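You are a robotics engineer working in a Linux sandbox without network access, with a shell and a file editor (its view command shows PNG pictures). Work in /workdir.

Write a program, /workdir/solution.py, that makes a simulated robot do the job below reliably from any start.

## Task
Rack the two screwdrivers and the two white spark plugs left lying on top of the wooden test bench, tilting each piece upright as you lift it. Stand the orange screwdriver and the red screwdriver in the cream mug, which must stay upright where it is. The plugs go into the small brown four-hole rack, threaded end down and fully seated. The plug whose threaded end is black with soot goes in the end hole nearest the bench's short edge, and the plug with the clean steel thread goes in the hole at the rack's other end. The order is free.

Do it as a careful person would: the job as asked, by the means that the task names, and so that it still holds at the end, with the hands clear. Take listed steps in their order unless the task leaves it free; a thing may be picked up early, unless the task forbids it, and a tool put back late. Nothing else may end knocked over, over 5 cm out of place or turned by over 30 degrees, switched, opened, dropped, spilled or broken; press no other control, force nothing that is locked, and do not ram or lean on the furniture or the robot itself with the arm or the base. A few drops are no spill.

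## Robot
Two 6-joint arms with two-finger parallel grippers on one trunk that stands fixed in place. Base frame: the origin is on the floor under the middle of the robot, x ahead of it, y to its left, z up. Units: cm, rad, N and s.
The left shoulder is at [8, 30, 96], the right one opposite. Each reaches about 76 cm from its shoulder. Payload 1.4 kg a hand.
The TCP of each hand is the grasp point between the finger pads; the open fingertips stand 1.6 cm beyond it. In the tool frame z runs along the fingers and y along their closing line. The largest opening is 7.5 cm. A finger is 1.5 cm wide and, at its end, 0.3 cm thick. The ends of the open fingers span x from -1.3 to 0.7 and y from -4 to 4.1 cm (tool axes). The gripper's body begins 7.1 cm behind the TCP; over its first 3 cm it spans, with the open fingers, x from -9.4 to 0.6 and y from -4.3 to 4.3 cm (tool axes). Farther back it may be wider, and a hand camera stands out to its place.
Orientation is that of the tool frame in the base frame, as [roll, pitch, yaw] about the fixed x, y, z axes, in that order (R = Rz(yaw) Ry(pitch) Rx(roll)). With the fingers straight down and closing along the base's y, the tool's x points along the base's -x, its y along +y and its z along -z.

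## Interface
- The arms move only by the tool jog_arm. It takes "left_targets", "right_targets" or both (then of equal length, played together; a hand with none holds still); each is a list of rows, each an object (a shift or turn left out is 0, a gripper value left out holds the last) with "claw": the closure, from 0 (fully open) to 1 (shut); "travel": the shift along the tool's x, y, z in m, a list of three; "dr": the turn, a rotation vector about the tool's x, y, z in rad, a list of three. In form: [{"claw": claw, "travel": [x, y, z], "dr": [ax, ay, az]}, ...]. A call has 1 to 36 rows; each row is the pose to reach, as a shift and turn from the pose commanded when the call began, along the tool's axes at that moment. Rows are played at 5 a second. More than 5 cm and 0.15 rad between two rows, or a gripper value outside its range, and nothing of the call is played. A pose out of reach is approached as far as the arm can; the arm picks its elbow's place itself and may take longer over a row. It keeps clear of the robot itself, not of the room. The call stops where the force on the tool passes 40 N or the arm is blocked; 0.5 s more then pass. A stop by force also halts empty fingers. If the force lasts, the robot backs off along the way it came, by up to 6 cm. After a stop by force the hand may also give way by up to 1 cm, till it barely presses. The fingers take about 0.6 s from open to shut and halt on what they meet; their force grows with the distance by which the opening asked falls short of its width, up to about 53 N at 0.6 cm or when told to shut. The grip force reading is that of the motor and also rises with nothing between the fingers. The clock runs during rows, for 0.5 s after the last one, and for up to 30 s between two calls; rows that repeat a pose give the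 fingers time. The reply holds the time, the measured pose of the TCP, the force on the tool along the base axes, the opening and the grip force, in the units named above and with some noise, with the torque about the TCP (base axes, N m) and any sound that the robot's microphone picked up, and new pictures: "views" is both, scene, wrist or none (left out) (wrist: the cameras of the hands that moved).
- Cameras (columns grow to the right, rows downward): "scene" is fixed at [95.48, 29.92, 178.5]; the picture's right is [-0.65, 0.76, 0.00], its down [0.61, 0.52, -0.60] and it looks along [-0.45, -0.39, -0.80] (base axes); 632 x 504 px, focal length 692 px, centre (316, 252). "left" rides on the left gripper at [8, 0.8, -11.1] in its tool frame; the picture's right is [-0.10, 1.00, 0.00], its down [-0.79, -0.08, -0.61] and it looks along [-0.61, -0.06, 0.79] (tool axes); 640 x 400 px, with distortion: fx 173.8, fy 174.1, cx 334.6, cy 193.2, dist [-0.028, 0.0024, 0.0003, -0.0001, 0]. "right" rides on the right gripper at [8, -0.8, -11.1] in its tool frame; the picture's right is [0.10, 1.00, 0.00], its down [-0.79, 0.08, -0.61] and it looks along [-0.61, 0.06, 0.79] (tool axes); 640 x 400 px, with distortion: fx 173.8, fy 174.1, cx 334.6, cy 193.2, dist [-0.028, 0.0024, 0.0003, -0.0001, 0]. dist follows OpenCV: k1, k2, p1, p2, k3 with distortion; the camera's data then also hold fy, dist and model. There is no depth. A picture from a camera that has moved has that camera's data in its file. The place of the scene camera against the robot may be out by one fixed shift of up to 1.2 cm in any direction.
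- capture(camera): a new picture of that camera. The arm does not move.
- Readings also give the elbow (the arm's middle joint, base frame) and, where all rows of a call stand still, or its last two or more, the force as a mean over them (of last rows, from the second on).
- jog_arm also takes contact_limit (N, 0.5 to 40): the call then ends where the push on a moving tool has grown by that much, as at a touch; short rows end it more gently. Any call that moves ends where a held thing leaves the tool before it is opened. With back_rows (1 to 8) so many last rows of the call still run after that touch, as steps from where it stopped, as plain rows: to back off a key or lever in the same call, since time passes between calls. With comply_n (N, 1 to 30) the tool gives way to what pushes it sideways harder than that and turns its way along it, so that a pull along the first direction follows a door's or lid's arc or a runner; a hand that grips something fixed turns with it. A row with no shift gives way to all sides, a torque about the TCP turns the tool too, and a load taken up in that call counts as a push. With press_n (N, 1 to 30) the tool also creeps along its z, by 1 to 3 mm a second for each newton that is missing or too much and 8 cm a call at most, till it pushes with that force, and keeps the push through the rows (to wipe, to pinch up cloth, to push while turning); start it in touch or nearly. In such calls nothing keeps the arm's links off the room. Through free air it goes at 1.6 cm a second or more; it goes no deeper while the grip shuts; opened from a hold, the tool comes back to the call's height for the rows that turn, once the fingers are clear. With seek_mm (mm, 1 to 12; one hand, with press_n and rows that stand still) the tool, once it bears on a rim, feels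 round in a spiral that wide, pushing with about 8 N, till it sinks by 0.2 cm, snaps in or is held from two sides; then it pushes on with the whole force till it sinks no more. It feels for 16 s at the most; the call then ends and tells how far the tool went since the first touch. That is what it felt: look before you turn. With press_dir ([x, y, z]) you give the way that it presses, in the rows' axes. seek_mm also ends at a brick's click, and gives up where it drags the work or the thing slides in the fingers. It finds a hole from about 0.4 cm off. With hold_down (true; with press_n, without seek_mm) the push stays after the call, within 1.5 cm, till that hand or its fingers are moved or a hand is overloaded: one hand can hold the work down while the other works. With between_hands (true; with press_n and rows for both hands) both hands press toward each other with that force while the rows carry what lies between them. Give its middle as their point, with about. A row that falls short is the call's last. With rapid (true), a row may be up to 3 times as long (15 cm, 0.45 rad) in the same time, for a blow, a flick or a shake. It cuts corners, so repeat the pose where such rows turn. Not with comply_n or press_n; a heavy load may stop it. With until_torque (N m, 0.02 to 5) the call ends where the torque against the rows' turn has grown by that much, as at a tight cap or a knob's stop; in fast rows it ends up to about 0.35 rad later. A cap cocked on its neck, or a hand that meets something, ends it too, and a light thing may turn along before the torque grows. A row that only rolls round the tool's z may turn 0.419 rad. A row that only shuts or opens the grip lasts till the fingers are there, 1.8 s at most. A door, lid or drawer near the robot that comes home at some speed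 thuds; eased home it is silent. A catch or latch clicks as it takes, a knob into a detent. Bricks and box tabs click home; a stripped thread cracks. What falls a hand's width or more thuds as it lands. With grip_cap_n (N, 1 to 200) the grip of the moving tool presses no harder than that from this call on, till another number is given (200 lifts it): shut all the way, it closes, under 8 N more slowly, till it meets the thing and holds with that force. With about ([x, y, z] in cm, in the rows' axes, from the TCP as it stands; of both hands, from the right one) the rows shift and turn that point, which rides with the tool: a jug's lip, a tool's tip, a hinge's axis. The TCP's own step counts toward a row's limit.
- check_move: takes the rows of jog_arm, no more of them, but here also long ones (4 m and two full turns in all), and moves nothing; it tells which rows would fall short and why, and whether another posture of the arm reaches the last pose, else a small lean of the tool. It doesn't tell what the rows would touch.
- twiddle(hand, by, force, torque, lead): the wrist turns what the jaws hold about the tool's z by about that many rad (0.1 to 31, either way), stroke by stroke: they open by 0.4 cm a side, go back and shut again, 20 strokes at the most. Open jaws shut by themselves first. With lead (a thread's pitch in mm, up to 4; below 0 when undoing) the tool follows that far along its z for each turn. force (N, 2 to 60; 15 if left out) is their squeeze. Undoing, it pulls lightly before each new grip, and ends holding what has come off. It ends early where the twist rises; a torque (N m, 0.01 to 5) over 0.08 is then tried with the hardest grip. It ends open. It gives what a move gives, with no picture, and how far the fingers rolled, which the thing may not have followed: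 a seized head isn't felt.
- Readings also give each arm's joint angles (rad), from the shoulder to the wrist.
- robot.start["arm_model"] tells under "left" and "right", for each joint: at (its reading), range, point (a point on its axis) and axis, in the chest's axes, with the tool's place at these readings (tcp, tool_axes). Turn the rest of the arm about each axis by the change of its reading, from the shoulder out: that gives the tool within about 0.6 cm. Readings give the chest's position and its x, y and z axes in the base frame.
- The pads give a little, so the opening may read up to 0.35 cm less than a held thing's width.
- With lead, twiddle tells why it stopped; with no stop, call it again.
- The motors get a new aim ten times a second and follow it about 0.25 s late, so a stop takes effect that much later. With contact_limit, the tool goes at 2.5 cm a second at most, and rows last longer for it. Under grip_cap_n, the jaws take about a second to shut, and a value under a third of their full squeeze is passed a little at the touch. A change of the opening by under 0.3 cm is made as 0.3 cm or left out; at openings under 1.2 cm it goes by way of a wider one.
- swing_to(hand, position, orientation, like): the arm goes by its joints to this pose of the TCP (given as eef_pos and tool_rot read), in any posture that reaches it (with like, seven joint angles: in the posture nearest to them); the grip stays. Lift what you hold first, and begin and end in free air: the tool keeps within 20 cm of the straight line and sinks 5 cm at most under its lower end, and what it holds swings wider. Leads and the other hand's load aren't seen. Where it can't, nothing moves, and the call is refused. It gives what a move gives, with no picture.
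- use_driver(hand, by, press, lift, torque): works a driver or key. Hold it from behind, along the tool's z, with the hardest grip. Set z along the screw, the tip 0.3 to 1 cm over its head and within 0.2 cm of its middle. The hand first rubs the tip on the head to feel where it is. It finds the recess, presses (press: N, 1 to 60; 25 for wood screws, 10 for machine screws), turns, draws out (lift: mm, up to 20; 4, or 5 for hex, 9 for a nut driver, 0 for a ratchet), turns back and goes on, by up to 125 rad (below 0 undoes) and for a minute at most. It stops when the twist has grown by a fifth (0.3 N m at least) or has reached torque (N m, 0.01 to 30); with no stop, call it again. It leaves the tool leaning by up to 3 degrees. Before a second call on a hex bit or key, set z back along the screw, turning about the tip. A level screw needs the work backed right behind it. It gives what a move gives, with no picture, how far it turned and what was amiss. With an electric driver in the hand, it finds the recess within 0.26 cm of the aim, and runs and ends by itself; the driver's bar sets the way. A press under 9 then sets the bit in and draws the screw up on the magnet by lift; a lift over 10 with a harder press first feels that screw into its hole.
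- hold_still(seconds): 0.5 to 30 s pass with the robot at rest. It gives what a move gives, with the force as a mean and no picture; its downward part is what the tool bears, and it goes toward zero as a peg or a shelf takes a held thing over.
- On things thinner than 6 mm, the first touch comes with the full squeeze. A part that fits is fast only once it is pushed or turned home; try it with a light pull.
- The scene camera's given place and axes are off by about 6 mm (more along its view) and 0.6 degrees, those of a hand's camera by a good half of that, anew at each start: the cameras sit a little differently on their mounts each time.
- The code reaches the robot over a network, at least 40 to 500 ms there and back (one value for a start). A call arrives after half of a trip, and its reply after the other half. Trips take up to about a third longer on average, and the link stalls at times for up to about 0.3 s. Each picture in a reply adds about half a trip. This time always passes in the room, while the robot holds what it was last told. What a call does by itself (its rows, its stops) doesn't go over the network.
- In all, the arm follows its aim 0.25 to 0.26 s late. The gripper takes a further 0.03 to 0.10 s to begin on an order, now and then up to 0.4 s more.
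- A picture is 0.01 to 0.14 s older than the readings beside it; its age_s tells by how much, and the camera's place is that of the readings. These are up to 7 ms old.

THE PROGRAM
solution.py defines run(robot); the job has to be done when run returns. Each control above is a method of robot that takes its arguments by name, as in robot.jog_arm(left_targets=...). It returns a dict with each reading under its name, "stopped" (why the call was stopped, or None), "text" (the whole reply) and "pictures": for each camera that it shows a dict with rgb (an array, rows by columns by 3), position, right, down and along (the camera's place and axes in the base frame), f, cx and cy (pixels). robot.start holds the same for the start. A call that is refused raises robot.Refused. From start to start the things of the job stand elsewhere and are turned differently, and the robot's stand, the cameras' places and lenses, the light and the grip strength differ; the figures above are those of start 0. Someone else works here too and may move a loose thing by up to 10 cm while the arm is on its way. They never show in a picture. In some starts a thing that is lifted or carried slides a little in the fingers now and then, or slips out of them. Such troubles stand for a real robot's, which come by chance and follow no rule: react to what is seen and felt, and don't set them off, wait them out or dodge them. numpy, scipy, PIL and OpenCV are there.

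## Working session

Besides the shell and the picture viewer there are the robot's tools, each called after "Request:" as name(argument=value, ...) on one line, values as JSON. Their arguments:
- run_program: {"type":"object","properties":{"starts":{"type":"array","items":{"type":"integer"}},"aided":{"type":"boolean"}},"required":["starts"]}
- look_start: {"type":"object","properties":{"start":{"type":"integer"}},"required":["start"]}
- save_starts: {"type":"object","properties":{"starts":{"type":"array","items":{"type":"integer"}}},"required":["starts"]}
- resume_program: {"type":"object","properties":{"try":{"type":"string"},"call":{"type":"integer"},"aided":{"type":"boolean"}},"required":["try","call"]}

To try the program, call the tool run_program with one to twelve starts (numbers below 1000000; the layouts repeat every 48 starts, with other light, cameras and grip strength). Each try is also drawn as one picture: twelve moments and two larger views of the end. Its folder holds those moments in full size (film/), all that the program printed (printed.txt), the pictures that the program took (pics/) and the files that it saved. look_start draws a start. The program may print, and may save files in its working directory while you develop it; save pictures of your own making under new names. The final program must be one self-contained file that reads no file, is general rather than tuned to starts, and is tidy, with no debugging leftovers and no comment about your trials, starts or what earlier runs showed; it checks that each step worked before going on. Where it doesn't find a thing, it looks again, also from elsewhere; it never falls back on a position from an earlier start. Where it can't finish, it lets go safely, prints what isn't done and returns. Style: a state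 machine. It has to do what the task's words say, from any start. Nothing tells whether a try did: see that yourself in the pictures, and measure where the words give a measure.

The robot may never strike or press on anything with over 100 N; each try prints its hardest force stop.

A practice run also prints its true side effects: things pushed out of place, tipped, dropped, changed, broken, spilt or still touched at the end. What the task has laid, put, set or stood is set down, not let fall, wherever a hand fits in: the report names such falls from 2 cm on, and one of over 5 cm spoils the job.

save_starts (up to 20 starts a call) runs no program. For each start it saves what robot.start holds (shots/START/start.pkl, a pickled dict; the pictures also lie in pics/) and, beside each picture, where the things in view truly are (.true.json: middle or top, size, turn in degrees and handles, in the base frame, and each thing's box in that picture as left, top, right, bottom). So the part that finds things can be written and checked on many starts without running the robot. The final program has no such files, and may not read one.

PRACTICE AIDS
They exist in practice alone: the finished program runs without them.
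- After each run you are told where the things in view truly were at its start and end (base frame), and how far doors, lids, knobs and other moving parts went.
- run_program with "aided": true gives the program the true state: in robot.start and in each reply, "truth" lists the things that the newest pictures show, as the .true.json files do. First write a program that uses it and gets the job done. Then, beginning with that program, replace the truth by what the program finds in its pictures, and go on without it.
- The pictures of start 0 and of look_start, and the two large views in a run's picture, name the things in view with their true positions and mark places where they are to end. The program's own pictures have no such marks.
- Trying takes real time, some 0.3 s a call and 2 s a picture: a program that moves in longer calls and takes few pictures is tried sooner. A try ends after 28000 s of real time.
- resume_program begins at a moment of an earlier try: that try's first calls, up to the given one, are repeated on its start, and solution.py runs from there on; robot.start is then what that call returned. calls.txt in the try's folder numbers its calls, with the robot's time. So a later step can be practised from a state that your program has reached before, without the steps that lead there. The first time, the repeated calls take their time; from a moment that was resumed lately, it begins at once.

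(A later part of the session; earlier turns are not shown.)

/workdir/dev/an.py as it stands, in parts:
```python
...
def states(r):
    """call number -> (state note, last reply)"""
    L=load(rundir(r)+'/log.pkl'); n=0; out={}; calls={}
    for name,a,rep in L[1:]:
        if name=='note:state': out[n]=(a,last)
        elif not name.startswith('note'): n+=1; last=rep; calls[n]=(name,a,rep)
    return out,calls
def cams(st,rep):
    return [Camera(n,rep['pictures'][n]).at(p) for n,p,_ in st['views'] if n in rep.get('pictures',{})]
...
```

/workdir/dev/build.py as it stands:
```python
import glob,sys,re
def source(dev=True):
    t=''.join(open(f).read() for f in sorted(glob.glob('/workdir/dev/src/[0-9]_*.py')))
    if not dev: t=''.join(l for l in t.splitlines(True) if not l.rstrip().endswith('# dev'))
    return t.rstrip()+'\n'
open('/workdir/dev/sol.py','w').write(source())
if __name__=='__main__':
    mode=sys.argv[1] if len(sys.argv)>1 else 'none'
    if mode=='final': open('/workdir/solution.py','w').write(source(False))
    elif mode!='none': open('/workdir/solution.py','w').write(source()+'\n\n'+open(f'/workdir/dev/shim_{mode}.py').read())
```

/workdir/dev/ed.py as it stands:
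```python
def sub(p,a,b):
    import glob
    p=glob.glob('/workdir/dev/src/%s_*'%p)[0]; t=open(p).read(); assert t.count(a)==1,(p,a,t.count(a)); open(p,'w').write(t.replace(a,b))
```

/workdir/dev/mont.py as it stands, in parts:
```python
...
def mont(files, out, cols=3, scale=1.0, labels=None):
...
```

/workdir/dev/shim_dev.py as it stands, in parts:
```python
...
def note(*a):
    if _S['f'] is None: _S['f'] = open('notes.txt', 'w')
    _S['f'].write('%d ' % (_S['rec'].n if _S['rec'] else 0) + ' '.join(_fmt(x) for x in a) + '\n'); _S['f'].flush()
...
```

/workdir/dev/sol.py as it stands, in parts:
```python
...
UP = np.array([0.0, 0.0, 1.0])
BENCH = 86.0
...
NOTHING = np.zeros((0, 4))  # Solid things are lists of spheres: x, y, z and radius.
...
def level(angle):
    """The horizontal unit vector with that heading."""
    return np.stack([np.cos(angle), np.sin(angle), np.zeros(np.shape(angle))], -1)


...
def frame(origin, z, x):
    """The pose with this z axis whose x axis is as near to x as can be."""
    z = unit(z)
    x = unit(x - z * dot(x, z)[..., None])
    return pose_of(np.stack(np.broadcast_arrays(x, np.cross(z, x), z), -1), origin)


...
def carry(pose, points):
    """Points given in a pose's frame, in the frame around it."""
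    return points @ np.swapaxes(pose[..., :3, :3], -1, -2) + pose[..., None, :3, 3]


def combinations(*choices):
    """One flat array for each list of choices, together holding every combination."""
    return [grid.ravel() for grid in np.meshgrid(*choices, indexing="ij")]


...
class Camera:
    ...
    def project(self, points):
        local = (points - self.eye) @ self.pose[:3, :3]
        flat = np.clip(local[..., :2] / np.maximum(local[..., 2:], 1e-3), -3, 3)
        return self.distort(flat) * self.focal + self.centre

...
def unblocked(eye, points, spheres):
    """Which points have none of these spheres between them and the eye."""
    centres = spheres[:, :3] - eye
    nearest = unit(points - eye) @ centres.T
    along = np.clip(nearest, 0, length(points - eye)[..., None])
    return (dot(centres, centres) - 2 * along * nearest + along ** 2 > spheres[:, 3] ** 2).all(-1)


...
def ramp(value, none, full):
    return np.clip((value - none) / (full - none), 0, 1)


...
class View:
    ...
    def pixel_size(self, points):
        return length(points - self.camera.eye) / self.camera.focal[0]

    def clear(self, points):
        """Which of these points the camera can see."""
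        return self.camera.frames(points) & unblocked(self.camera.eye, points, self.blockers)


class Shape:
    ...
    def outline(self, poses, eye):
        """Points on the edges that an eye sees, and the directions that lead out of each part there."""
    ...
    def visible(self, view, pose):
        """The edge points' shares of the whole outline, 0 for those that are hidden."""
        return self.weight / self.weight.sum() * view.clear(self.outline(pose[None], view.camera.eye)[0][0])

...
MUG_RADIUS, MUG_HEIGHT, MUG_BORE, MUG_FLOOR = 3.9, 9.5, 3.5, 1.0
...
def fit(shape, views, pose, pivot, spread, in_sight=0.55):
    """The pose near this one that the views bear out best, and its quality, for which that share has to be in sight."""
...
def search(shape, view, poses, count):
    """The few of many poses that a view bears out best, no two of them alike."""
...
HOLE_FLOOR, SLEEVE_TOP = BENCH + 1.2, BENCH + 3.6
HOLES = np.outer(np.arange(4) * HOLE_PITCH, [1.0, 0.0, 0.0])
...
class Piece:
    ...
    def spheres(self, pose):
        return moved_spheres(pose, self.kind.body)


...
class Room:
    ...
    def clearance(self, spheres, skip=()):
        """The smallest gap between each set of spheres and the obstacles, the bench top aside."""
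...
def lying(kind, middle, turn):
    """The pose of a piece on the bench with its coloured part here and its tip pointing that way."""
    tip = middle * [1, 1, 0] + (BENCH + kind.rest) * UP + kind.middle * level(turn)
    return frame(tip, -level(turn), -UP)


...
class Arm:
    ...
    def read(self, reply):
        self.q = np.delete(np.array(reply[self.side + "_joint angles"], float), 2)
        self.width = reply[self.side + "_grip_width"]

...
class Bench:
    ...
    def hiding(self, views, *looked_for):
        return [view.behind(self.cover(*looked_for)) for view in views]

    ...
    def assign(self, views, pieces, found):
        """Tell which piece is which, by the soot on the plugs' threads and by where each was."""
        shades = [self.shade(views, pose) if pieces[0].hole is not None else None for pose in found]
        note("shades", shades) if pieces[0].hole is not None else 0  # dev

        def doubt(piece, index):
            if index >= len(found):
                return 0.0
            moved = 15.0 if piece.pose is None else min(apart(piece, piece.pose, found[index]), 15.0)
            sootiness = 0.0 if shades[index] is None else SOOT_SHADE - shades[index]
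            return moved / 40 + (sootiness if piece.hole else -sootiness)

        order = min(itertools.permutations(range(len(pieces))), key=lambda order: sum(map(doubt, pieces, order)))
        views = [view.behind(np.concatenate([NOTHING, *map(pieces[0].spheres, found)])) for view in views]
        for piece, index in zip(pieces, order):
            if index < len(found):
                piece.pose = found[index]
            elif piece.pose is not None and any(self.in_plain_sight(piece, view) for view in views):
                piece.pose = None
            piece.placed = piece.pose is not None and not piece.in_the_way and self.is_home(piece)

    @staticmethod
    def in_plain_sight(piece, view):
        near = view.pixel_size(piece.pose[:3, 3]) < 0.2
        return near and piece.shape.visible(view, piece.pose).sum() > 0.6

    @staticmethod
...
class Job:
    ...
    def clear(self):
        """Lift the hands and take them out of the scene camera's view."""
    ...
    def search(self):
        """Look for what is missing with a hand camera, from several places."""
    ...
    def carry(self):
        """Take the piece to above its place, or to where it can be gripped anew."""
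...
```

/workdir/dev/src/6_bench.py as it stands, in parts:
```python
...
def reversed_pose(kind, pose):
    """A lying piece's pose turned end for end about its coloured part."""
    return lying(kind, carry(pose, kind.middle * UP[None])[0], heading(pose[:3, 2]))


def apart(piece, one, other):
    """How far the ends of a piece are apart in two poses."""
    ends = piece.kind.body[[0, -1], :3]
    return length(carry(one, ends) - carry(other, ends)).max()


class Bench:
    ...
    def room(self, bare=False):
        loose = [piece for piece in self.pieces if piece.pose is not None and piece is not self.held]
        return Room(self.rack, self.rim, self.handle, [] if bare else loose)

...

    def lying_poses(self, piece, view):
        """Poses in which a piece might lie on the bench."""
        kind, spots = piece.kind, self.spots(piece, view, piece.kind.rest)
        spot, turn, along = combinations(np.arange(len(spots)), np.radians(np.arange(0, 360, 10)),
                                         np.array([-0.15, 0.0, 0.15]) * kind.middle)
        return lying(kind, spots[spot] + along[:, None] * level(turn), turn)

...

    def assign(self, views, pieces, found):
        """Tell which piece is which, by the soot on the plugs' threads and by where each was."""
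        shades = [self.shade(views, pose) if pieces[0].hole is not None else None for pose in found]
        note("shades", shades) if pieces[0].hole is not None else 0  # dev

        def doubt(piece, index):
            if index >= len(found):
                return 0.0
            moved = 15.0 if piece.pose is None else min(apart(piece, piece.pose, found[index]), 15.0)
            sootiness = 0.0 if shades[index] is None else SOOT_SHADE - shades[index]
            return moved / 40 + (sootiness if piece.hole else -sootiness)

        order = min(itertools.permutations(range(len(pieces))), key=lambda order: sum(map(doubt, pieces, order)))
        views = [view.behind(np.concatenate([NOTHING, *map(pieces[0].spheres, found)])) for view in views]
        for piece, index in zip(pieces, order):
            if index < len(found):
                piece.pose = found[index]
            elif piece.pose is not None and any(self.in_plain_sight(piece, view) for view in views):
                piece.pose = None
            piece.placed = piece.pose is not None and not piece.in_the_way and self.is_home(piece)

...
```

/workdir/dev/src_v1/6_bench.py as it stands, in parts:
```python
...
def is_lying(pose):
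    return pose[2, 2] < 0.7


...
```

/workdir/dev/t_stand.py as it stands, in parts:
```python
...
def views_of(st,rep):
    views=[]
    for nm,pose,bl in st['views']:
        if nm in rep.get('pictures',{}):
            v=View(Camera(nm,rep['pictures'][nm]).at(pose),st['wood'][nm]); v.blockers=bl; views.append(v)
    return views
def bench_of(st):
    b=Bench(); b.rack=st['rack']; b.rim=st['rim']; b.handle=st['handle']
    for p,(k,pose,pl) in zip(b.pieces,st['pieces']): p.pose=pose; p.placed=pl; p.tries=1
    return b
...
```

View /workdir/dev/m1.png

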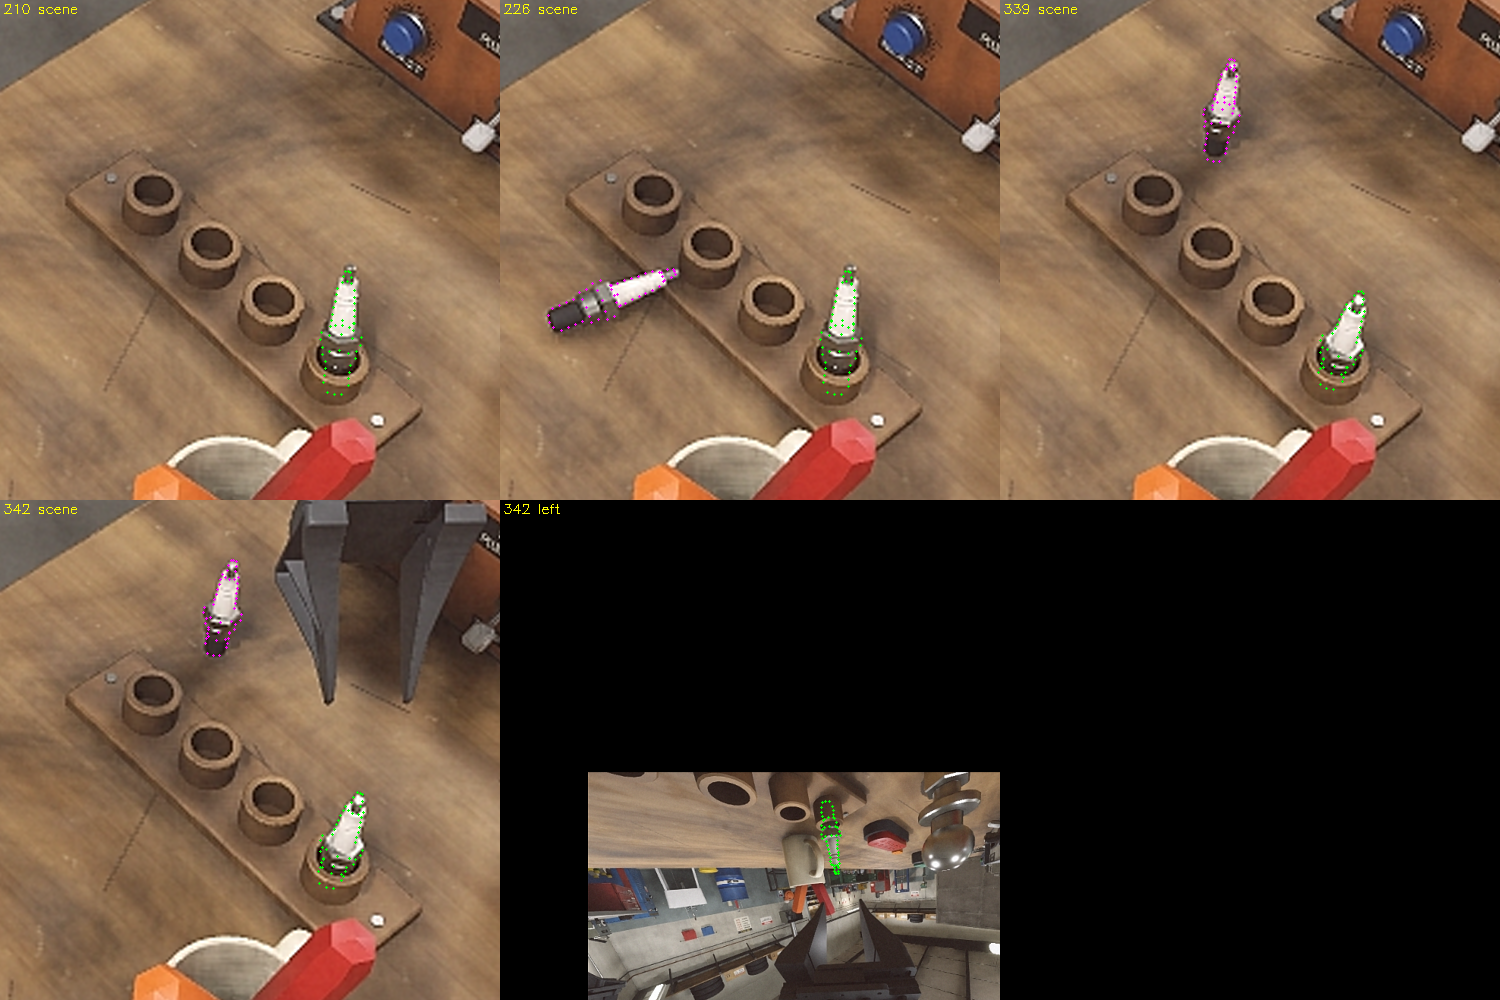

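```bash
cd /workdir/dev; cat > e2.py <<'EOF'
from ed import sub
t=open('src/6_bench.py').read()
a=t.index('    def lying_poses'); b=t.index('    def assign')
new='''    def lying_guesses(self, piece, view):
        """A few poses in which a piece may lie on the bench, each also turned end for end."""
        kind, spots = piece.kind, self.spots(piece, view, piece.kind.rest)
        spot, turn, along = combinations(np.arange(len(spots)), np.radians(np.arange(0, 360, 10)),
                                         np.array([-0.15, 0.0, 0.15]) * kind.middle)
        poses = search(piece.shape, view, lying(kind, spots[spot] + along[:, None] * level(turn), turn), 3)
        return poses + [reversed_pose(kind, pose) for pose in poses]

    def seats(self):
        """A plug's pose in each of the rack's holes."""
        return frame(carry(self.rack, HOLES) - (SLEEVE_TOP - HOLE_FLOOR) * UP, UP, level(0.0))

    def standing_guesses(self, piece, view):
        """A few poses in which a plug may stand in the rack or on the bench, or a screwdriver lean in the mug."""
        if piece.hole is not None:
            feet = np.concatenate([self.spots(piece, view, height) - height * UP for height in (4.8, 5.6, 6.4)])
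            feet = feet[self.room(bare=True).clearance(np.insert(feet, 3, 0.0, axis=1)[:, None]) > 0]
            return [*self.seats(), *search(piece.shape, view, frame(feet, UP, level(0.0)), 2)]
        if self.rim is None:
            return []
        place, back, aside = combinations(np.radians(np.arange(0, 360, 15)), [1.2, 2.8], [-1.5, 0.0, 1.5])
        tip = (self.rim - (MUG_HEIGHT - MUG_FLOOR) * UP - back[:, None] * level(place)
               + aside[:, None] * level(place + np.pi / 2))
        return search(piece.shape, view, frame(tip, self.rim + 2.0 * level(place) - tip, level(place)), 2)

    def refine(self, piece, views, pose, slack=1.0):
        """Fit a piece that lies or stands; heights are only trusted to two or more views."""
        if is_lying(pose):
            pose, quality = fit(piece.shape, views, pose, piece.kind.middle, slack * np.array([0, 0.6, 0.7, 0.1, 0]))
            return pose, quality - 0.3 * ramp(self.room(bare=True).clearance(piece.spheres(pose)), -1.8, -2.6)
        if piece.hole is None:
            spread = slack * np.array([0.5, 0.5, 0.3 * (len(views) > 1), 0.1, 0.1])
            return fit(piece.shape, views, pose, piece.kind.middle, spread, in_sight=0.37)
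        if pose[2, 3] < BENCH + 0.5:
            return fit(piece.shape, views, pose, 0.0, slack * np.array([0.6, 0.6, 0.0, 0.0, 0.0]))
        seat = min(self.seats(), key=lambda seat: apart(piece, seat, pose))
        return fit(piece.shape, views, seat, 1.4, (0.1, 0.1, 0.0, 0.2, 0.2))

    def follow_pieces(self, views, pieces):
        """Find the pieces of one shape anew; one that no view can see is left where it was."""
        model, fits = pieces[0], []
        known = [piece.pose for piece in pieces if piece.pose is not None]
        for pose in known:
            pose, quality = self.refine(model, views, pose, 0.6)
            fits.append((pose, quality + 0.1 * (quality > model.kind.seen)))
        handled = any(piece.tries for piece in pieces)
        for view in views:
            for pose in (self.standing_guesses(model, view) if handled else []) + self.lying_guesses(model, view):
                if all(quality < 0.8 or apart(model, pose, fitted) > 2.0 for fitted, quality in fits):
                    fits.append(self.refine(model, views, pose))

        def overlaps(pose, others):
            """Whether every camera that sees this pose has one of the others in the same line of sight."""
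            middle = carry(pose, model.kind.middle * UP[None])[0]
            eyes = [view.camera.eye for view in [view for view in views if view.clear(middle)] or views]
            bodies = np.concatenate([NOTHING] + [model.spheres(other) + [0, 0, 0, 0.4] for other in others])
            return not any(unblocked(eye, 2 * middle - eye, bodies) for eye in eyes)

        found = []
        for pose, quality in sorted(fits, key=lambda found: -found[1]):
            if quality > model.kind.seen and not overlaps(pose, [other for other, _ in found]):
                found.append((pose, quality + 0.3 * overlaps(pose, known)))
        found = [pose for pose, _ in sorted(found, key=lambda found: -found[1])]
        note(model.shape.colour, [(np.round(pose[:3, 3], 1).tolist(), round(quality, 2)) for pose, quality in fits if quality > 0.4])  # dev
        self.assign(views, pieces, found[:len(pieces)])

'''
open('src/6_bench.py','w').write(t[:a]+new+t[b:])
EOF
python e2.py; python build.py; time python t_plugs.py 011_start13; python t_plugs.py -s 011_start13
```

```text
011_start13 339 1 sooty plug err 4.2 tilt 90 placed False | true [52.7, 24.6, 90.1] 0
011_start13 342 2 sooty plug err 4.6 tilt 90 placed False | true [52.7, 24.6, 90.1] 0
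011_start13 10
tilts 6 [2.38 2.5  2.53 2.54]
011_start13 339 1 sooty plug err 4.6 tilt 90 placed False | true [52.7, 24.6, 90.1] 0
011_start13 10
tilts 6 [2.38 2.5  2.53 2.54]
real	0m18.036s
user	0m17.864s
sys	0m0.291s
```

```bash
cd /workdir/dev; python - <<'EOF'
from ed import sub
sub('6',"fits.append((pose, quality + 0.1 * (quality > model.kind.seen)))","fits.append((pose, quality + 0.15 * (quality > model.kind.seen)))")
EOF
python build.py; R=$(ls ../runs | grep -E "^0(07|09|10|11|12)"); A=$(echo $R | tr ' ' '\n' | awk 'NR%2'); B=$(echo $R | tr ' ' '\n' | awk 'NR%2==0'); export OMP_NUM_THREADS=1 OPENBLAS_NUM_THREADS=1; (python t_plugs.py $A > o1.txt 2>&1 &  python t_plugs.py $B > o2.txt 2>&1; wait); cat o1.txt o2.txt | awk 'NF>2'; (python t_plugs.py -s $A > o1.txt 2>&1 &  python t_plugs.py -s $B > o2.txt 2>&1; wait); echo scratch; cat o1.txt o2.txt | awk 'NF>2'
```

```text
007_start3 179 2 clean plug err 39.0 tilt 90 placed False | true [64.7, 16.8, 91.3] 0
009_start8 198 1 clean plug err 1.9 tilt 11 placed True | true [74.7, 17.3, 90.1] 0
009_start8 246 1 clean plug err 2.6 tilt 9 placed True | true [74.7, 17.3, 90.1] 0
009_start8 249 2 clean plug err 2.6 tilt 9 placed True | true [74.7, 17.3, 90.1] 0
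009_start8 262 1 clean plug err 2.5 tilt 9 placed True | true [74.7, 17.3, 90.1] 0
009_start8 265 2 clean plug err 2.5 tilt 9 placed True | true [74.7, 17.3, 90.1] 0
009_start8 316 1 clean plug err 2.3 tilt 11 placed True | true [74.7, 17.3, 90.1] 0
009_start8 319 2 clean plug err 2.2 tilt 17 placed False | true [74.7, 17.3, 90.1] 0
009_start8 338 2 clean plug err 2.6 tilt 9 placed True | true [74.7, 17.3, 90.1] 0
009_start8 341 1 clean plug err 2.5 tilt 9 placed True | true [74.7, 17.3, 90.1] 0
009_start8 382 1 clean plug err 2.5 tilt 9 placed True | true [74.7, 17.3, 90.1] 0
009_start8 385 2 clean plug err 2.6 tilt 10 placed True | true [74.7, 17.3, 90.1] 0
009_start8 398 1 clean plug err 2.6 tilt 9 placed True | true [74.7, 17.3, 90.1] 0
009_start8 401 2 clean plug err 2.9 tilt 9 placed True | true [74.7, 17.3, 90.1] 0
009_start8 472 2 clean plug err 1.2 tilt 11 placed True | true [74.7, 17.3, 90.1] 0
009_start8 475 1 clean plug err 1.7 tilt 11 placed True | true [74.7, 17.3, 90.1] 0
009_start8 502 2 clean plug err 1.1 tilt 9 placed True | true [74.7, 17.3, 90.1] 0
009_start8 506 1 clean plug err 1.8 tilt 9 placed True | true [74.7, 17.3, 90.1] 0
010_start19 173 2 sooty plug err 43.1 tilt 90 placed False | true [45.0, 0.9, 87.0] 90
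011_start11 170 2 sooty plug err 46.6 tilt 90 placed False | true [50.0, 0.9, 87.0] 90
011_start13 339 1 sooty plug err 4.2 tilt 90 placed False | true [52.7, 24.6, 90.1] 0
011_start13 342 2 sooty plug err 4.6 tilt 90 placed False | true [52.7, 24.6, 90.1] 0
tilts 87 [1.97 3.42 4.21 4.23]
007_start4 149 2 sooty plug err 63.9 tilt 90 placed False | true [45.0, -4.1, 87.0] 90
012_start15 393 2 clean plug err 1.5 tilt 2 placed True | true [64.3, 17.0, 91.3] 0
tilts 84 [1.91 4.15 5.18 5.25]
scratch
007_start3 261 2 clean plug err 16.2 tilt 2 placed False | true [64.7, 16.8, 91.3] 0
007_start3 261 2 sooty plug err 14.0 tilt 3 placed False | true [49.6, 17.0, 91.3] 0
007_start3 265 1 clean plug err 16.2 tilt 0 placed False | true [64.7, 16.8, 91.3] 0
007_start3 265 1 sooty plug err 14.0 tilt 3 placed False | true [49.6, 17.0, 91.3] 0
009_start10 151 2 clean plug err 24.9 tilt 90 placed False | true [64.5, 12.0, 91.3] 0
009_start10 151 2 sooty plug err 26.4 tilt 1 placed False | true [45.0, -4.1, 87.0] 90
009_start10 189 1 clean plug err 14.1 tilt 2 placed False | true [64.5, 12.0, 91.3] 0
009_start10 189 1 sooty plug err 15.7 tilt 2 placed False | true [49.6, 12.2, 91.3] 0
009_start8 195 2 clean plug err 33.7 tilt 90 placed False | true [74.7, 17.3, 90.1] 0
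009_start8 198 1 clean plug err 1.9 tilt 11 placed True | true [74.7, 17.3, 90.1] 0
009_start8 246 1 clean plug err 2.6 tilt 9 placed True | true [74.7, 17.3, 90.1] 0
009_start8 249 2 clean plug err 2.6 tilt 9 placed True | true [74.7, 17.3, 90.1] 0
009_start8 262 1 clean plug err 2.5 tilt 9 placed True | true [74.7, 17.3, 90.1] 0
009_start8 265 2 clean plug err 2.5 tilt 9 placed True | true [74.7, 17.3, 90.1] 0
009_start8 316 1 clean plug err 2.3 tilt 11 placed True | true [74.7, 17.3, 90.1] 0
009_start8 319 2 clean plug err 5.7 tilt 90 placed False | true [74.7, 17.3, 90.1] 0
009_start8 338 2 clean plug err 2.6 tilt 9 placed True | true [74.7, 17.3, 90.1] 0
009_start8 341 1 clean plug err 2.5 tilt 9 placed True | true [74.7, 17.3, 90.1] 0
009_start8 382 1 clean plug err 2.5 tilt 9 placed True | true [74.7, 17.3, 90.1] 0
009_start8 385 2 clean plug err 2.6 tilt 10 placed True | true [74.7, 17.3, 90.1] 0
009_start8 398 1 clean plug err 2.6 tilt 9 placed True | true [74.7, 17.3, 90.1] 0
009_start8 401 2 clean plug err 2.9 tilt 9 placed True | true [74.7, 17.3, 90.1] 0
009_start8 472 2 clean plug err 1.2 tilt 11 placed True | true [74.7, 17.3, 90.1] 0
009_start8 475 1 clean plug err 1.7 tilt 11 placed True | true [74.7, 17.3, 90.1] 0
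009_start8 502 2 clean plug err 15.2 tilt 2 placed False | true [74.7, 17.3, 90.1] 0
009_start8 502 2 sooty plug err 25.2 tilt 90 placed False | true [59.6, 17.2, 91.3] 0
009_start8 506 1 clean plug err 1.8 tilt 9 placed True | true [74.7, 17.3, 90.1] 0
009_start8 506 1 sooty plug err 8.4 tilt 90 placed False | true [59.6, 17.2, 91.3] 0
010_start19 173 2 sooty plug MISSING [45.0, 0.9, 87.0] 90
010_start19 218 2 clean plug err 15.3 tilt 3 placed False | true [64.6, 17.0, 91.3] 0
010_start19 218 2 sooty plug err 14.5 tilt 1 placed False | true [49.7, 17.1, 91.3] 0
010_start5 183 2 clean plug err 14.2 tilt 3 placed False | true [64.5, -3.0, 91.3] 0
010_start5 183 2 sooty plug err 15.9 tilt 2 placed False | true [49.4, -3.0, 91.3] 0
010_start5 186 1 clean plug err 14.1 tilt 1 placed False | true [64.5, -3.0, 91.3] 0
010_start5 186 1 sooty plug err 16.0 tilt 2 placed False | true [49.4, -3.0, 91.3] 0
011_start11 170 2 sooty plug MISSING [50.0, 0.9, 87.0] 90
011_start11 225 2 clean plug err 15.0 tilt 1 placed False | true [69.3, 16.9, 91.3] 0
011_start11 225 2 sooty plug err 14.6 tilt 3 placed False | true [54.6, 17.1, 91.3] 0
011_start11 228 1 clean plug err 15.0 tilt 1 placed False | true [69.3, 16.9, 91.3] 0
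011_start11 228 1 sooty plug err 14.6 tilt 4 placed False | true [54.6, 17.1, 91.3] 0
011_start13 339 1 sooty plug err 4.6 tilt 90 placed False | true [52.7, 24.6, 90.1] 0
011_start17 159 2 sooty plug MISSING [45.0, -4.0, 87.0] 90
011_start17 186 1 clean plug err 15.2 tilt 4 placed False | true [64.4, 12.2, 91.3] 0
011_start17 186 1 sooty plug err 14.4 tilt 1 placed False | true [49.7, 12.1, 91.3] 0
012_start13 391 2 clean plug err 15.2 tilt 2 placed False | true [69.3, 17.0, 91.3] 0
012_start13 391 2 sooty plug err 14.2 tilt 2 placed False | true [54.7, 17.1, 91.3] 0
012_start13 395 1 clean plug err 15.3 tilt 2 placed False | true [69.3, 17.0, 91.3] 0
012_start13 395 1 sooty plug err 14.2 tilt 2 placed False | true [54.7, 17.1, 91.3] 0
tilts 63 [1.78 3.46 4.21 4.23]
007_start2 239 2 clean plug err 14.7 tilt 2 placed False | true [69.4, 17.2, 91.3] 0
007_start2 239 2 sooty plug err 15.0 tilt 1 placed False | true [54.7, 17.1, 91.3] 0
007_start2 242 1 clean plug err 14.6 tilt 2 placed False | true [69.4, 17.2, 91.3] 0
007_start2 242 1 sooty plug err 15.0 tilt 1 placed False | true [54.7, 17.1, 91.3] 0
007_start4 149 2 sooty plug MISSING [45.0, -4.1, 87.0] 90
007_start4 177 1 clean plug err 14.6 tilt 2 placed False | true [64.6, 12.1, 91.3] 0
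007_start4 177 1 sooty plug err 15.5 tilt 2 placed False | true [49.6, 12.2, 91.3] 0
009_start5 134 2 clean plug err 14.1 tilt 1 placed False | true [64.5, -2.9, 91.3] 0
009_start5 134 2 sooty plug err 15.8 tilt 2 placed False | true [49.6, -3.1, 91.3] 0
009_start5 137 1 clean plug err 14.0 tilt 3 placed False | true [64.5, -2.9, 91.3] 0
009_start5 137 1 sooty plug err 15.7 tilt 2 placed False | true [49.6, -3.1, 91.3] 0
009_start7 158 2 sooty plug MISSING [45.0, 0.9, 87.0] 90
009_start7 208 2 clean plug err 15.7 tilt 1 placed False | true [64.3, 16.8, 91.3] 0
009_start7 208 2 sooty plug err 13.7 tilt 3 placed False | true [49.7, 16.9, 91.3] 0
009_start9 211 2 clean plug err 15.4 tilt 2 placed False | true [64.5, 16.8, 91.3] 0
009_start9 211 2 sooty plug err 14.7 tilt 0 placed False | true [49.5, 17.1, 91.3] 0
009_start9 214 1 clean plug err 20.7 tilt 90 placed False | true [64.5, 16.8, 91.3] 0
009_start9 214 1 sooty plug err 14.7 tilt 1 placed False | true [49.5, 17.1, 91.3] 0
010_start31 96 2 clean plug err 26.9 tilt 90 placed False | true [64.5, -2.9, 91.3] 0
010_start31 96 2 sooty plug err 24.7 tilt 1 placed False | true [45.0, -19.1, 87.0] 90
010_start31 99 1 clean plug err 8.0 tilt 90 placed False | true [64.5, -2.9, 91.3] 0
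010_start31 118 2 clean plug err 16.2 tilt 3 placed False | true [64.5, -2.9, 91.3] 0
010_start31 118 2 sooty plug err 14.0 tilt 1 placed False | true [49.4, -2.9, 91.3] 0
010_start31 121 1 clean plug err 22.6 tilt 90 placed False | true [64.5, -2.9, 91.3] 0
010_start31 121 1 sooty plug err 10.9 tilt 90 placed False | true [49.4, -2.9, 91.3] 0
010_start8 301 2 clean plug err 14.7 tilt 2 placed False | true [69.3, 17.1, 91.3] 3
010_start8 301 2 sooty plug err 14.7 tilt 3 placed False | true [54.7, 17.1, 91.3] 0
011_start12 152 2 clean plug err 26.9 tilt 90 placed False | true [64.6, 17.2, 91.3] 0
011_start12 152 2 sooty plug err 24.9 tilt 0 placed False | true [45.0, 0.9, 87.0] 90
011_start12 177 2 clean plug err 15.9 tilt 1 placed False | true [64.6, 17.2, 91.3] 0
011_start12 177 2 sooty plug err 14.0 tilt 1 placed False | true [49.7, 17.1, 91.3] 0
011_start14 189 2 clean plug err 15.3 tilt 0 placed False | true [64.7, 17.0, 91.3] 0
011_start14 189 2 sooty plug err 14.9 tilt 2 placed False | true [49.6, 16.9, 91.3] 0
011_start14 193 1 clean plug err 15.3 tilt 2 placed False | true [64.7, 17.0, 91.3] 0
011_start14 193 1 sooty plug err 14.9 tilt 2 placed False | true [49.6, 16.9, 91.3] 0
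011_start16 180 2 clean plug err 14.6 tilt 2 placed False | true [64.6, 17.1, 91.3] 4
011_start16 180 2 sooty plug err 15.5 tilt 3 placed False | true [49.5, 17.2, 91.3] 0
011_start18 171 1 clean plug err 14.3 tilt 1 placed False | true [64.3, 12.0, 91.3] 0
011_start18 171 1 sooty plug err 15.3 tilt 5 placed False | true [49.5, 12.0, 91.3] 0
012_start15 393 2 clean plug err 1.5 tilt 2 placed True | true [64.3, 17.0, 91.3] 0
tilts 49 [1.94 4.51 5.21 5.25]
```

```bash
cd /workdir/dev; python - <<'EOF'
from t_stand import *
S,C=states('009_start8')
last=None
for n,(name,a,rep) in C.items():
    t=[t for t in rep.get('truth',[]) if 'spare' in t['name']]
    if t and 150<n<200:
        k=str(t[0]['centre'])
        if k!=last: print(n,name,t[0]); last=k
st,rep=S[198]; print(carry(st['rack'],HOLES)); print([t for t in rep['truth'] if 'rack' in t['name'] or 'hole' in t['name']])
c=cams(st,rep)[0]; px=c.project(np.array([72,17,89.])); half=55; size=600
U,V=np.meshgrid(np.linspace(-half,half,size),np.linspace(-half,half,size))
cv2.imwrite('m1.png',cv2.remap(c.rgb[...,::-1].astype(np.uint8),(np.dstack([U,V])+px).astype(np.float32),None,cv2.INTER_CUBIC))
EOF
```

```text
151 jog_arm {'name': 'spare spark plug', 'centre': [60.7, -0.7, 90.9], 'size': [2.4, 2.0, 8.2], 'yaw': 1.0, 'tilt': 90, 'foot_top_z': [89.6, 92.3]}
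152 jog_arm {'name': 'spare spark plug', 'centre': [49.7, 14.8, 103.7], 'size': [2.4, 2.0, 8.2], 'yaw': -94.0, 'tilt': 129, 'foot_top_z': [100.0, 107.4]}
153 jog_arm {'name': 'spare spark plug', 'centre': [50.5, 16.8, 94.1], 'size': [2.4, 2.0, 8.2], 'yaw': -178.0, 'tilt': 92, 'foot_top_z': [92.4, 95.8]}
154 jog_arm {'name': 'spare spark plug', 'centre': [50.5, 16.7, 94.1], 'size': [2.4, 2.0, 8.2], 'yaw': -177.0, 'tilt': 92, 'foot_top_z': [92.4, 95.8]}
155 jog_arm {'name': 'spare spark plug', 'centre': [50.4, 16.8, 91.6], 'size': [2.4, 2.0, 8.2], 'yaw': 179.0, 'tilt': 89, 'foot_top_z': [90.0, 93.2]}
157 jog_arm {'name': 'spare spark plug', 'centre': [50.5, 16.9, 88.3], 'size': [2.4, 2.0, 8.2], 'yaw': 176.0, 'tilt': 88, 'foot_top_z': [86.6, 90.1]}
158 jog_arm {'name': 'spare spark plug', 'centre': [50.6, 17.1, 88.3], 'size': [2.4, 2.0, 8.2], 'yaw': 174.0, 'tilt': 87, 'foot_top_z': [86.5, 90.2]}
159 jog_arm {'name': 'spare spark plug', 'centre': [50.6, 17.2, 88.4], 'size': [2.4, 2.0, 8.2], 'yaw': 172.0, 'tilt': 85, 'foot_top_z': [86.5, 90.3]}
160 jog_arm {'name': 'spare spark plug', 'centre': [50.6, 17.3, 88.4], 'size': [2.4, 2.0, 8.2], 'yaw': 172.0, 'tilt': 85, 'foot_top_z': [86.5, 90.3]}
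161 jog_arm {'name': 'spare spark plug', 'centre': [50.5, 17.3, 88.2], 'size': [2.4, 2.0, 8.2], 'yaw': 179.0, 'tilt': 90, 'foot_top_z': [86.7, 89.8]}
178 jog_arm {'name': 'spare spark plug', 'centre': [50.1, 17.3, 88.2], 'size': [2.4, 2.0, 8.2], 'yaw': -180.0, 'tilt': 91, 'foot_top_z': [86.7, 89.8]}
180 jog_arm {'name': 'spare spark plug', 'centre': [49.1, 17.4, 92.0], 'size': [2.4, 2.0, 8.2], 'yaw': 179.0, 'tilt': 90, 'foot_top_z': [90.5, 93.6]}
182 jog_arm {'name': 'spare spark plug', 'centre': [73.9, 17.5, 97.3], 'size': [2.4, 2.0, 8.2], 'yaw': 17.0, 'tilt': 3, 'foot_top_z': [93.1, 101.4]}
183 jog_arm {'name': 'spare spark plug', 'centre': [73.9, 17.5, 97.2], 'size': [2.4, 2.0, 8.2], 'yaw': 17.0, 'tilt': 3, 'foot_top_z': [93.1, 101.4]}
184 jog_arm {'name': 'spare spark plug', 'centre': [73.7, 17.4, 93.6], 'size': [2.4, 2.0, 8.2], 'yaw': 17.0, 'tilt': 1, 'foot_top_z': [89.5, 97.7]}
185 jog_arm {'name': 'spare spark plug', 'centre': [73.7, 17.3, 93.6], 'size': [2.4, 2.0, 8.2], 'yaw': 17.0, 'tilt': 1, 'foot_top_z': [89.5, 97.7]}
186 jog_arm {'name': 'spare spark plug', 'centre': [73.7, 17.2, 93.6], 'size': [2.4, 2.0, 8.2], 'yaw': 17.0, 'tilt': 1, 'foot_top_z': [89.5, 97.7]}
187 jog_arm {'name': 'spare spark plug', 'centre': [73.7, 17.3, 93.6], 'size': [2.4, 2.0, 8.2], 'yaw': 17.0, 'tilt': 1, 'foot_top_z': [89.5, 97.7]}
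189 jog_arm {'name': 'spare spark plug', 'centre': [74.2, 17.2, 91.3], 'size': [2.4, 2.0, 8.2], 'yaw': 17.0, 'tilt': 1, 'foot_top_z': [87.2, 95.5]}
190 jog_arm {'name': 'spare spark plug', 'centre': [74.6, 17.3, 90.1], 'size': [2.4, 2.0, 8.2], 'yaw': 18.0, 'tilt': 2, 'foot_top_z': [86.0, 94.3]}
192 jog_arm {'name': 'spare spark plug', 'centre': [74.7, 17.3, 90.1], 'size': [2.4, 2.0, 8.2], 'yaw': 18.0, 'tilt': 0, 'foot_top_z': [86.0, 94.2]}
[[59.73 16.96 90.12]
 [64.73 16.96 90.12]
 [69.73 16.96 90.12]
 [74.73 16.96 90.12]]
[{'name': 'fourth plug rack hole', 'top': [69.5, 17.0, 87.2], 'size': [2.5, 2.5], 'yaw': 0.0}, {'name': 'first plug rack hole', 'top': [54.5, 17.0, 87.2], 'size': [2.5, 2.5], 'yaw': 0.0}]
```

View /workdir/dev/m1.png

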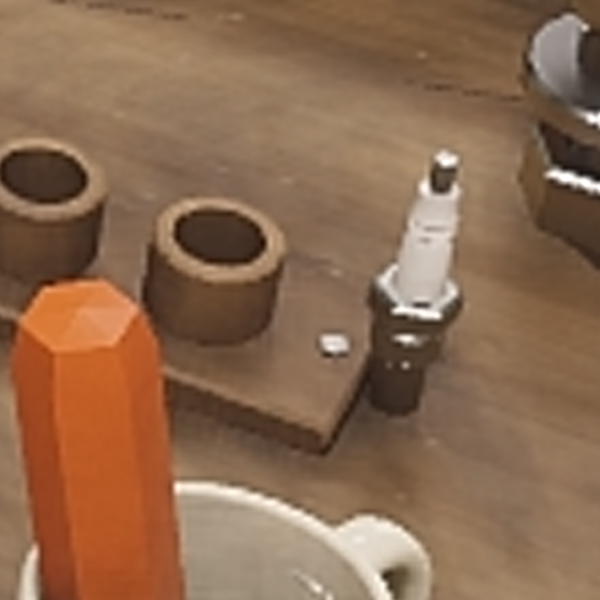

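```bash
cd /workdir/dev; cat > e2.py <<'EOF'
from ed import sub
sub('6','''        found = [pose for pose, _ in sorted(found, key=lambda found: -found[1])]
''','''        least = 0.0 if all(self.in_plain_sight(model, pose, views) for pose in known) else 0.8
        found = [pose for pose, quality in sorted(found, key=lambda found: -found[1]) if quality > least]
''')
sub('6','''piece.pose is not None and any(self.in_plain_sight(piece, view) for view in views):''','''piece.pose is not None and self.in_plain_sight(piece, piece.pose, views):''')
sub('6','''    def in_plain_sight(piece, view):
        near = view.pixel_size(piece.pose[:3, 3]) < 0.2
        return near and piece.shape.visible(view, piece.pose).sum() > 0.6
''','''    def in_plain_sight(piece, pose, views):
        return any(view.pixel_size(pose[:3, 3]) < 0.2 and piece.shape.visible(view, pose).sum() > 0.6 for view in views)
''')
sub('6','''            moved = 15.0 if piece.pose is None else min(apart(piece, piece.pose, found[index]), 15.0)
''','''            expected = self.seats()[piece.hole or 0] if piece.pose is None else piece.pose
            moved = min(apart(piece, expected, found[index]), 15.0)
''')
EOF
python e2.py; python build.py; R=$(ls ../runs | grep -E "^0(07|09|10|11|12)" | grep -v 009_start8); A=$(echo $R | tr ' ' '\n' | awk 'NR%2'); B=$(echo $R | tr ' ' '\n' | awk 'NR%2==0'); export OMP_NUM_THREADS=1 OPENBLAS_NUM_THREADS=1; (python t_plugs.py $A > o1.txt 2>&1 &  python t_plugs.py $B > o2.txt 2>&1; wait); cat o1.txt o2.txt | awk 'NF>2' | head -20; (python t_plugs.py -s $A > o1.txt 2>&1 &  python t_plugs.py -s $B > o2.txt 2>&1; wait); echo scratch; cat o1.txt o2.txt | awk 'NF>2' | grep -v MISSING | head -30
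```

```text
007_start3 179 2 clean plug err 39.0 tilt 90 placed False | true [64.7, 16.8, 91.3] 0
007_start3 223 2 clean plug err 36.5 tilt 90 placed False | true [64.7, 16.8, 91.3] 0
012_start15 393 2 clean plug err 1.5 tilt 2 placed True | true [64.3, 17.0, 91.3] 0
tilts 89 [1.84 3.82 5.18 5.25]
007_start4 149 2 sooty plug err 63.9 tilt 90 placed False | true [45.0, -4.1, 87.0] 90
007_start4 174 2 sooty plug err 43.0 tilt 90 placed False | true [49.6, 12.2, 91.3] 0
010_start19 173 2 sooty plug err 43.1 tilt 90 placed False | true [45.0, 0.9, 87.0] 90
011_start11 170 2 sooty plug err 46.6 tilt 90 placed False | true [50.0, 0.9, 87.0] 90
011_start13 339 1 sooty plug err 4.2 tilt 90 placed False | true [52.7, 24.6, 90.1] 0
011_start13 342 2 sooty plug err 4.6 tilt 90 placed False | true [52.7, 24.6, 90.1] 0
tilts 78 [2.12 3.99 4.65 4.88]
scratch
009_start9 214 1 sooty plug err 8.7 tilt 90 placed False | true [49.5, 17.1, 91.3] 0
010_start31 99 1 clean plug err 8.0 tilt 90 placed False | true [64.5, -2.9, 91.3] 0
010_start31 121 1 clean plug err 8.0 tilt 90 placed False | true [64.5, -2.9, 91.3] 0
010_start31 121 1 sooty plug err 8.8 tilt 90 placed False | true [49.4, -2.9, 91.3] 0
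012_start15 393 2 clean plug err 1.5 tilt 2 placed True | true [64.3, 17.0, 91.3] 0
tilts 87 [1.83 3.91 5.18 5.25]
011_start13 339 1 sooty plug err 4.6 tilt 90 placed False | true [52.7, 24.6, 90.1] 0
tilts 79 [2.11 3.98 4.64 4.88]
```

```bash
cd /workdir/dev; cat > t_two.py <<'EOF'
from t_stand import *
import sol
sol.note=lambda *a: print('   ',*a)
ims=[];lab=[]
for arg in sys.argv[1:]:
    r,n=arg.split(':'); n=int(n); S,C=states(r)
    st,rep=S[n]; b=bench_of(st); views=views_of(st,rep)
    print(arg,[(t['name'][:6],t['centre'],t.get('tilt')) for t in rep['truth'] if 'centre' in t and ('spare' in t['name'] or 'foul' in t['name'])],[None if p.pose is None else p.pose[:3,3] for p in b.pieces[2:]])
    vs=b.hiding(views,'clean plug','sooty plug')
    print('   visible',[[round(p.shape.visible(v,p.pose).sum(),2) for v in vs] for p in b.pieces[2:] if p.pose is not None])
    b.follow_pieces(vs,b.pieces[2:])
    for v in views:
        c=v.camera; im=np.ascontiguousarray(c.rgb[...,::-1].astype(np.uint8))
        for p in b.pieces[2:]:
            if p.pose is not None:
                for q in c.project(p.shape.outline(p.pose[None],c.eye)[0][0]): cv2.circle(im,tuple(q.astype(int)),1,(255,0,255) if p.hole==0 else (0,255,0),-1)
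        ims.append(cv2.resize(im,(632,450))); lab.append('%s %s'%(arg,c.name))
mont(ims,'m1.png',2,1,lab)
EOF
python t_two.py 007_start3:223 007_start4:174 010_start19:173
```

```text
007_start3:223 [('spare ', [64.7, 16.8, 91.3], 0), ('fouled', [47.6, -13.1, 87.0], 90)] [array([100.16,  35.86,  87.04]), array([45.75, -8.69, 87.1 ])]
   visible [[0.0, 0.53], [1.0, 0.94]]
    2 [([45.6, -8.9, 87.1], 1.1), ([48.9, 17.3, 87.2], 0.6), ([63.5, 17.6, 87.2], 0.69), ([47.5, -18.0, 87.0], 0.58), ([45.5, -9.0, 87.0], 0.96), ([47.5, -17.9, 87.0], 0.58), ([48.9, 17.3, 87.2], 0.6), ([63.5, 17.6, 87.2], 0.69), ([86.5, 1.5, 87.0], 0.41), ([45.7, -8.9, 87.0], 0.94), ([88.5, 5.2, 87.0], 0.47), ([46.8, -19.8, 87.0], 0.44)]
    shades [-0.9644798]
007_start4:174 [('spare ', [64.6, 12.1, 91.3], 0), ('fouled', [49.6, 12.2, 91.3], 0)] [array([65.61, 11.85, 86.93]), array([96.2 , 16.71, 87.04])]
   visible [[0.67, 0.67], [0.11, 1.0]]
    2 [([65.0, 11.9, 87.2], 0.85), ([50.0, 12.0, 87.2], 0.69), ([55.3, 11.9, 87.3], 0.48), ([59.9, 11.6, 87.3], 0.44), ([50.0, 12.0, 87.2], 0.69), ([55.3, 11.9, 87.3], 0.48), ([59.9, 11.6, 87.3], 0.44)]
    shades [None]
010_start19:173 [('spare ', [64.6, 17.0, 91.3], 0), ('fouled', [45.0, 0.9, 87.0], 90)] [array([64.12, 17.55, 87.18]), array([78.13, 21.44, 87.04])]
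   visible [[0.7, 0.7], [0.0, 1.0]]
    2 [([64.1, 17.5, 87.2], 0.84), ([78.3, 21.5, 87.0], 0.78), ([58.7, 17.2, 87.3], 0.4), ([58.7, 17.2, 87.3], 0.4), ([83.6, 24.7, 86.0], 0.64), ([77.6, 22.4, 86.0], 0.46), ([84.3, 26.8, 87.0], 0.54), ([78.1, 21.4, 87.0], 0.62), ([85.1, 26.3, 87.0], 0.51)]
    shades [None]
```

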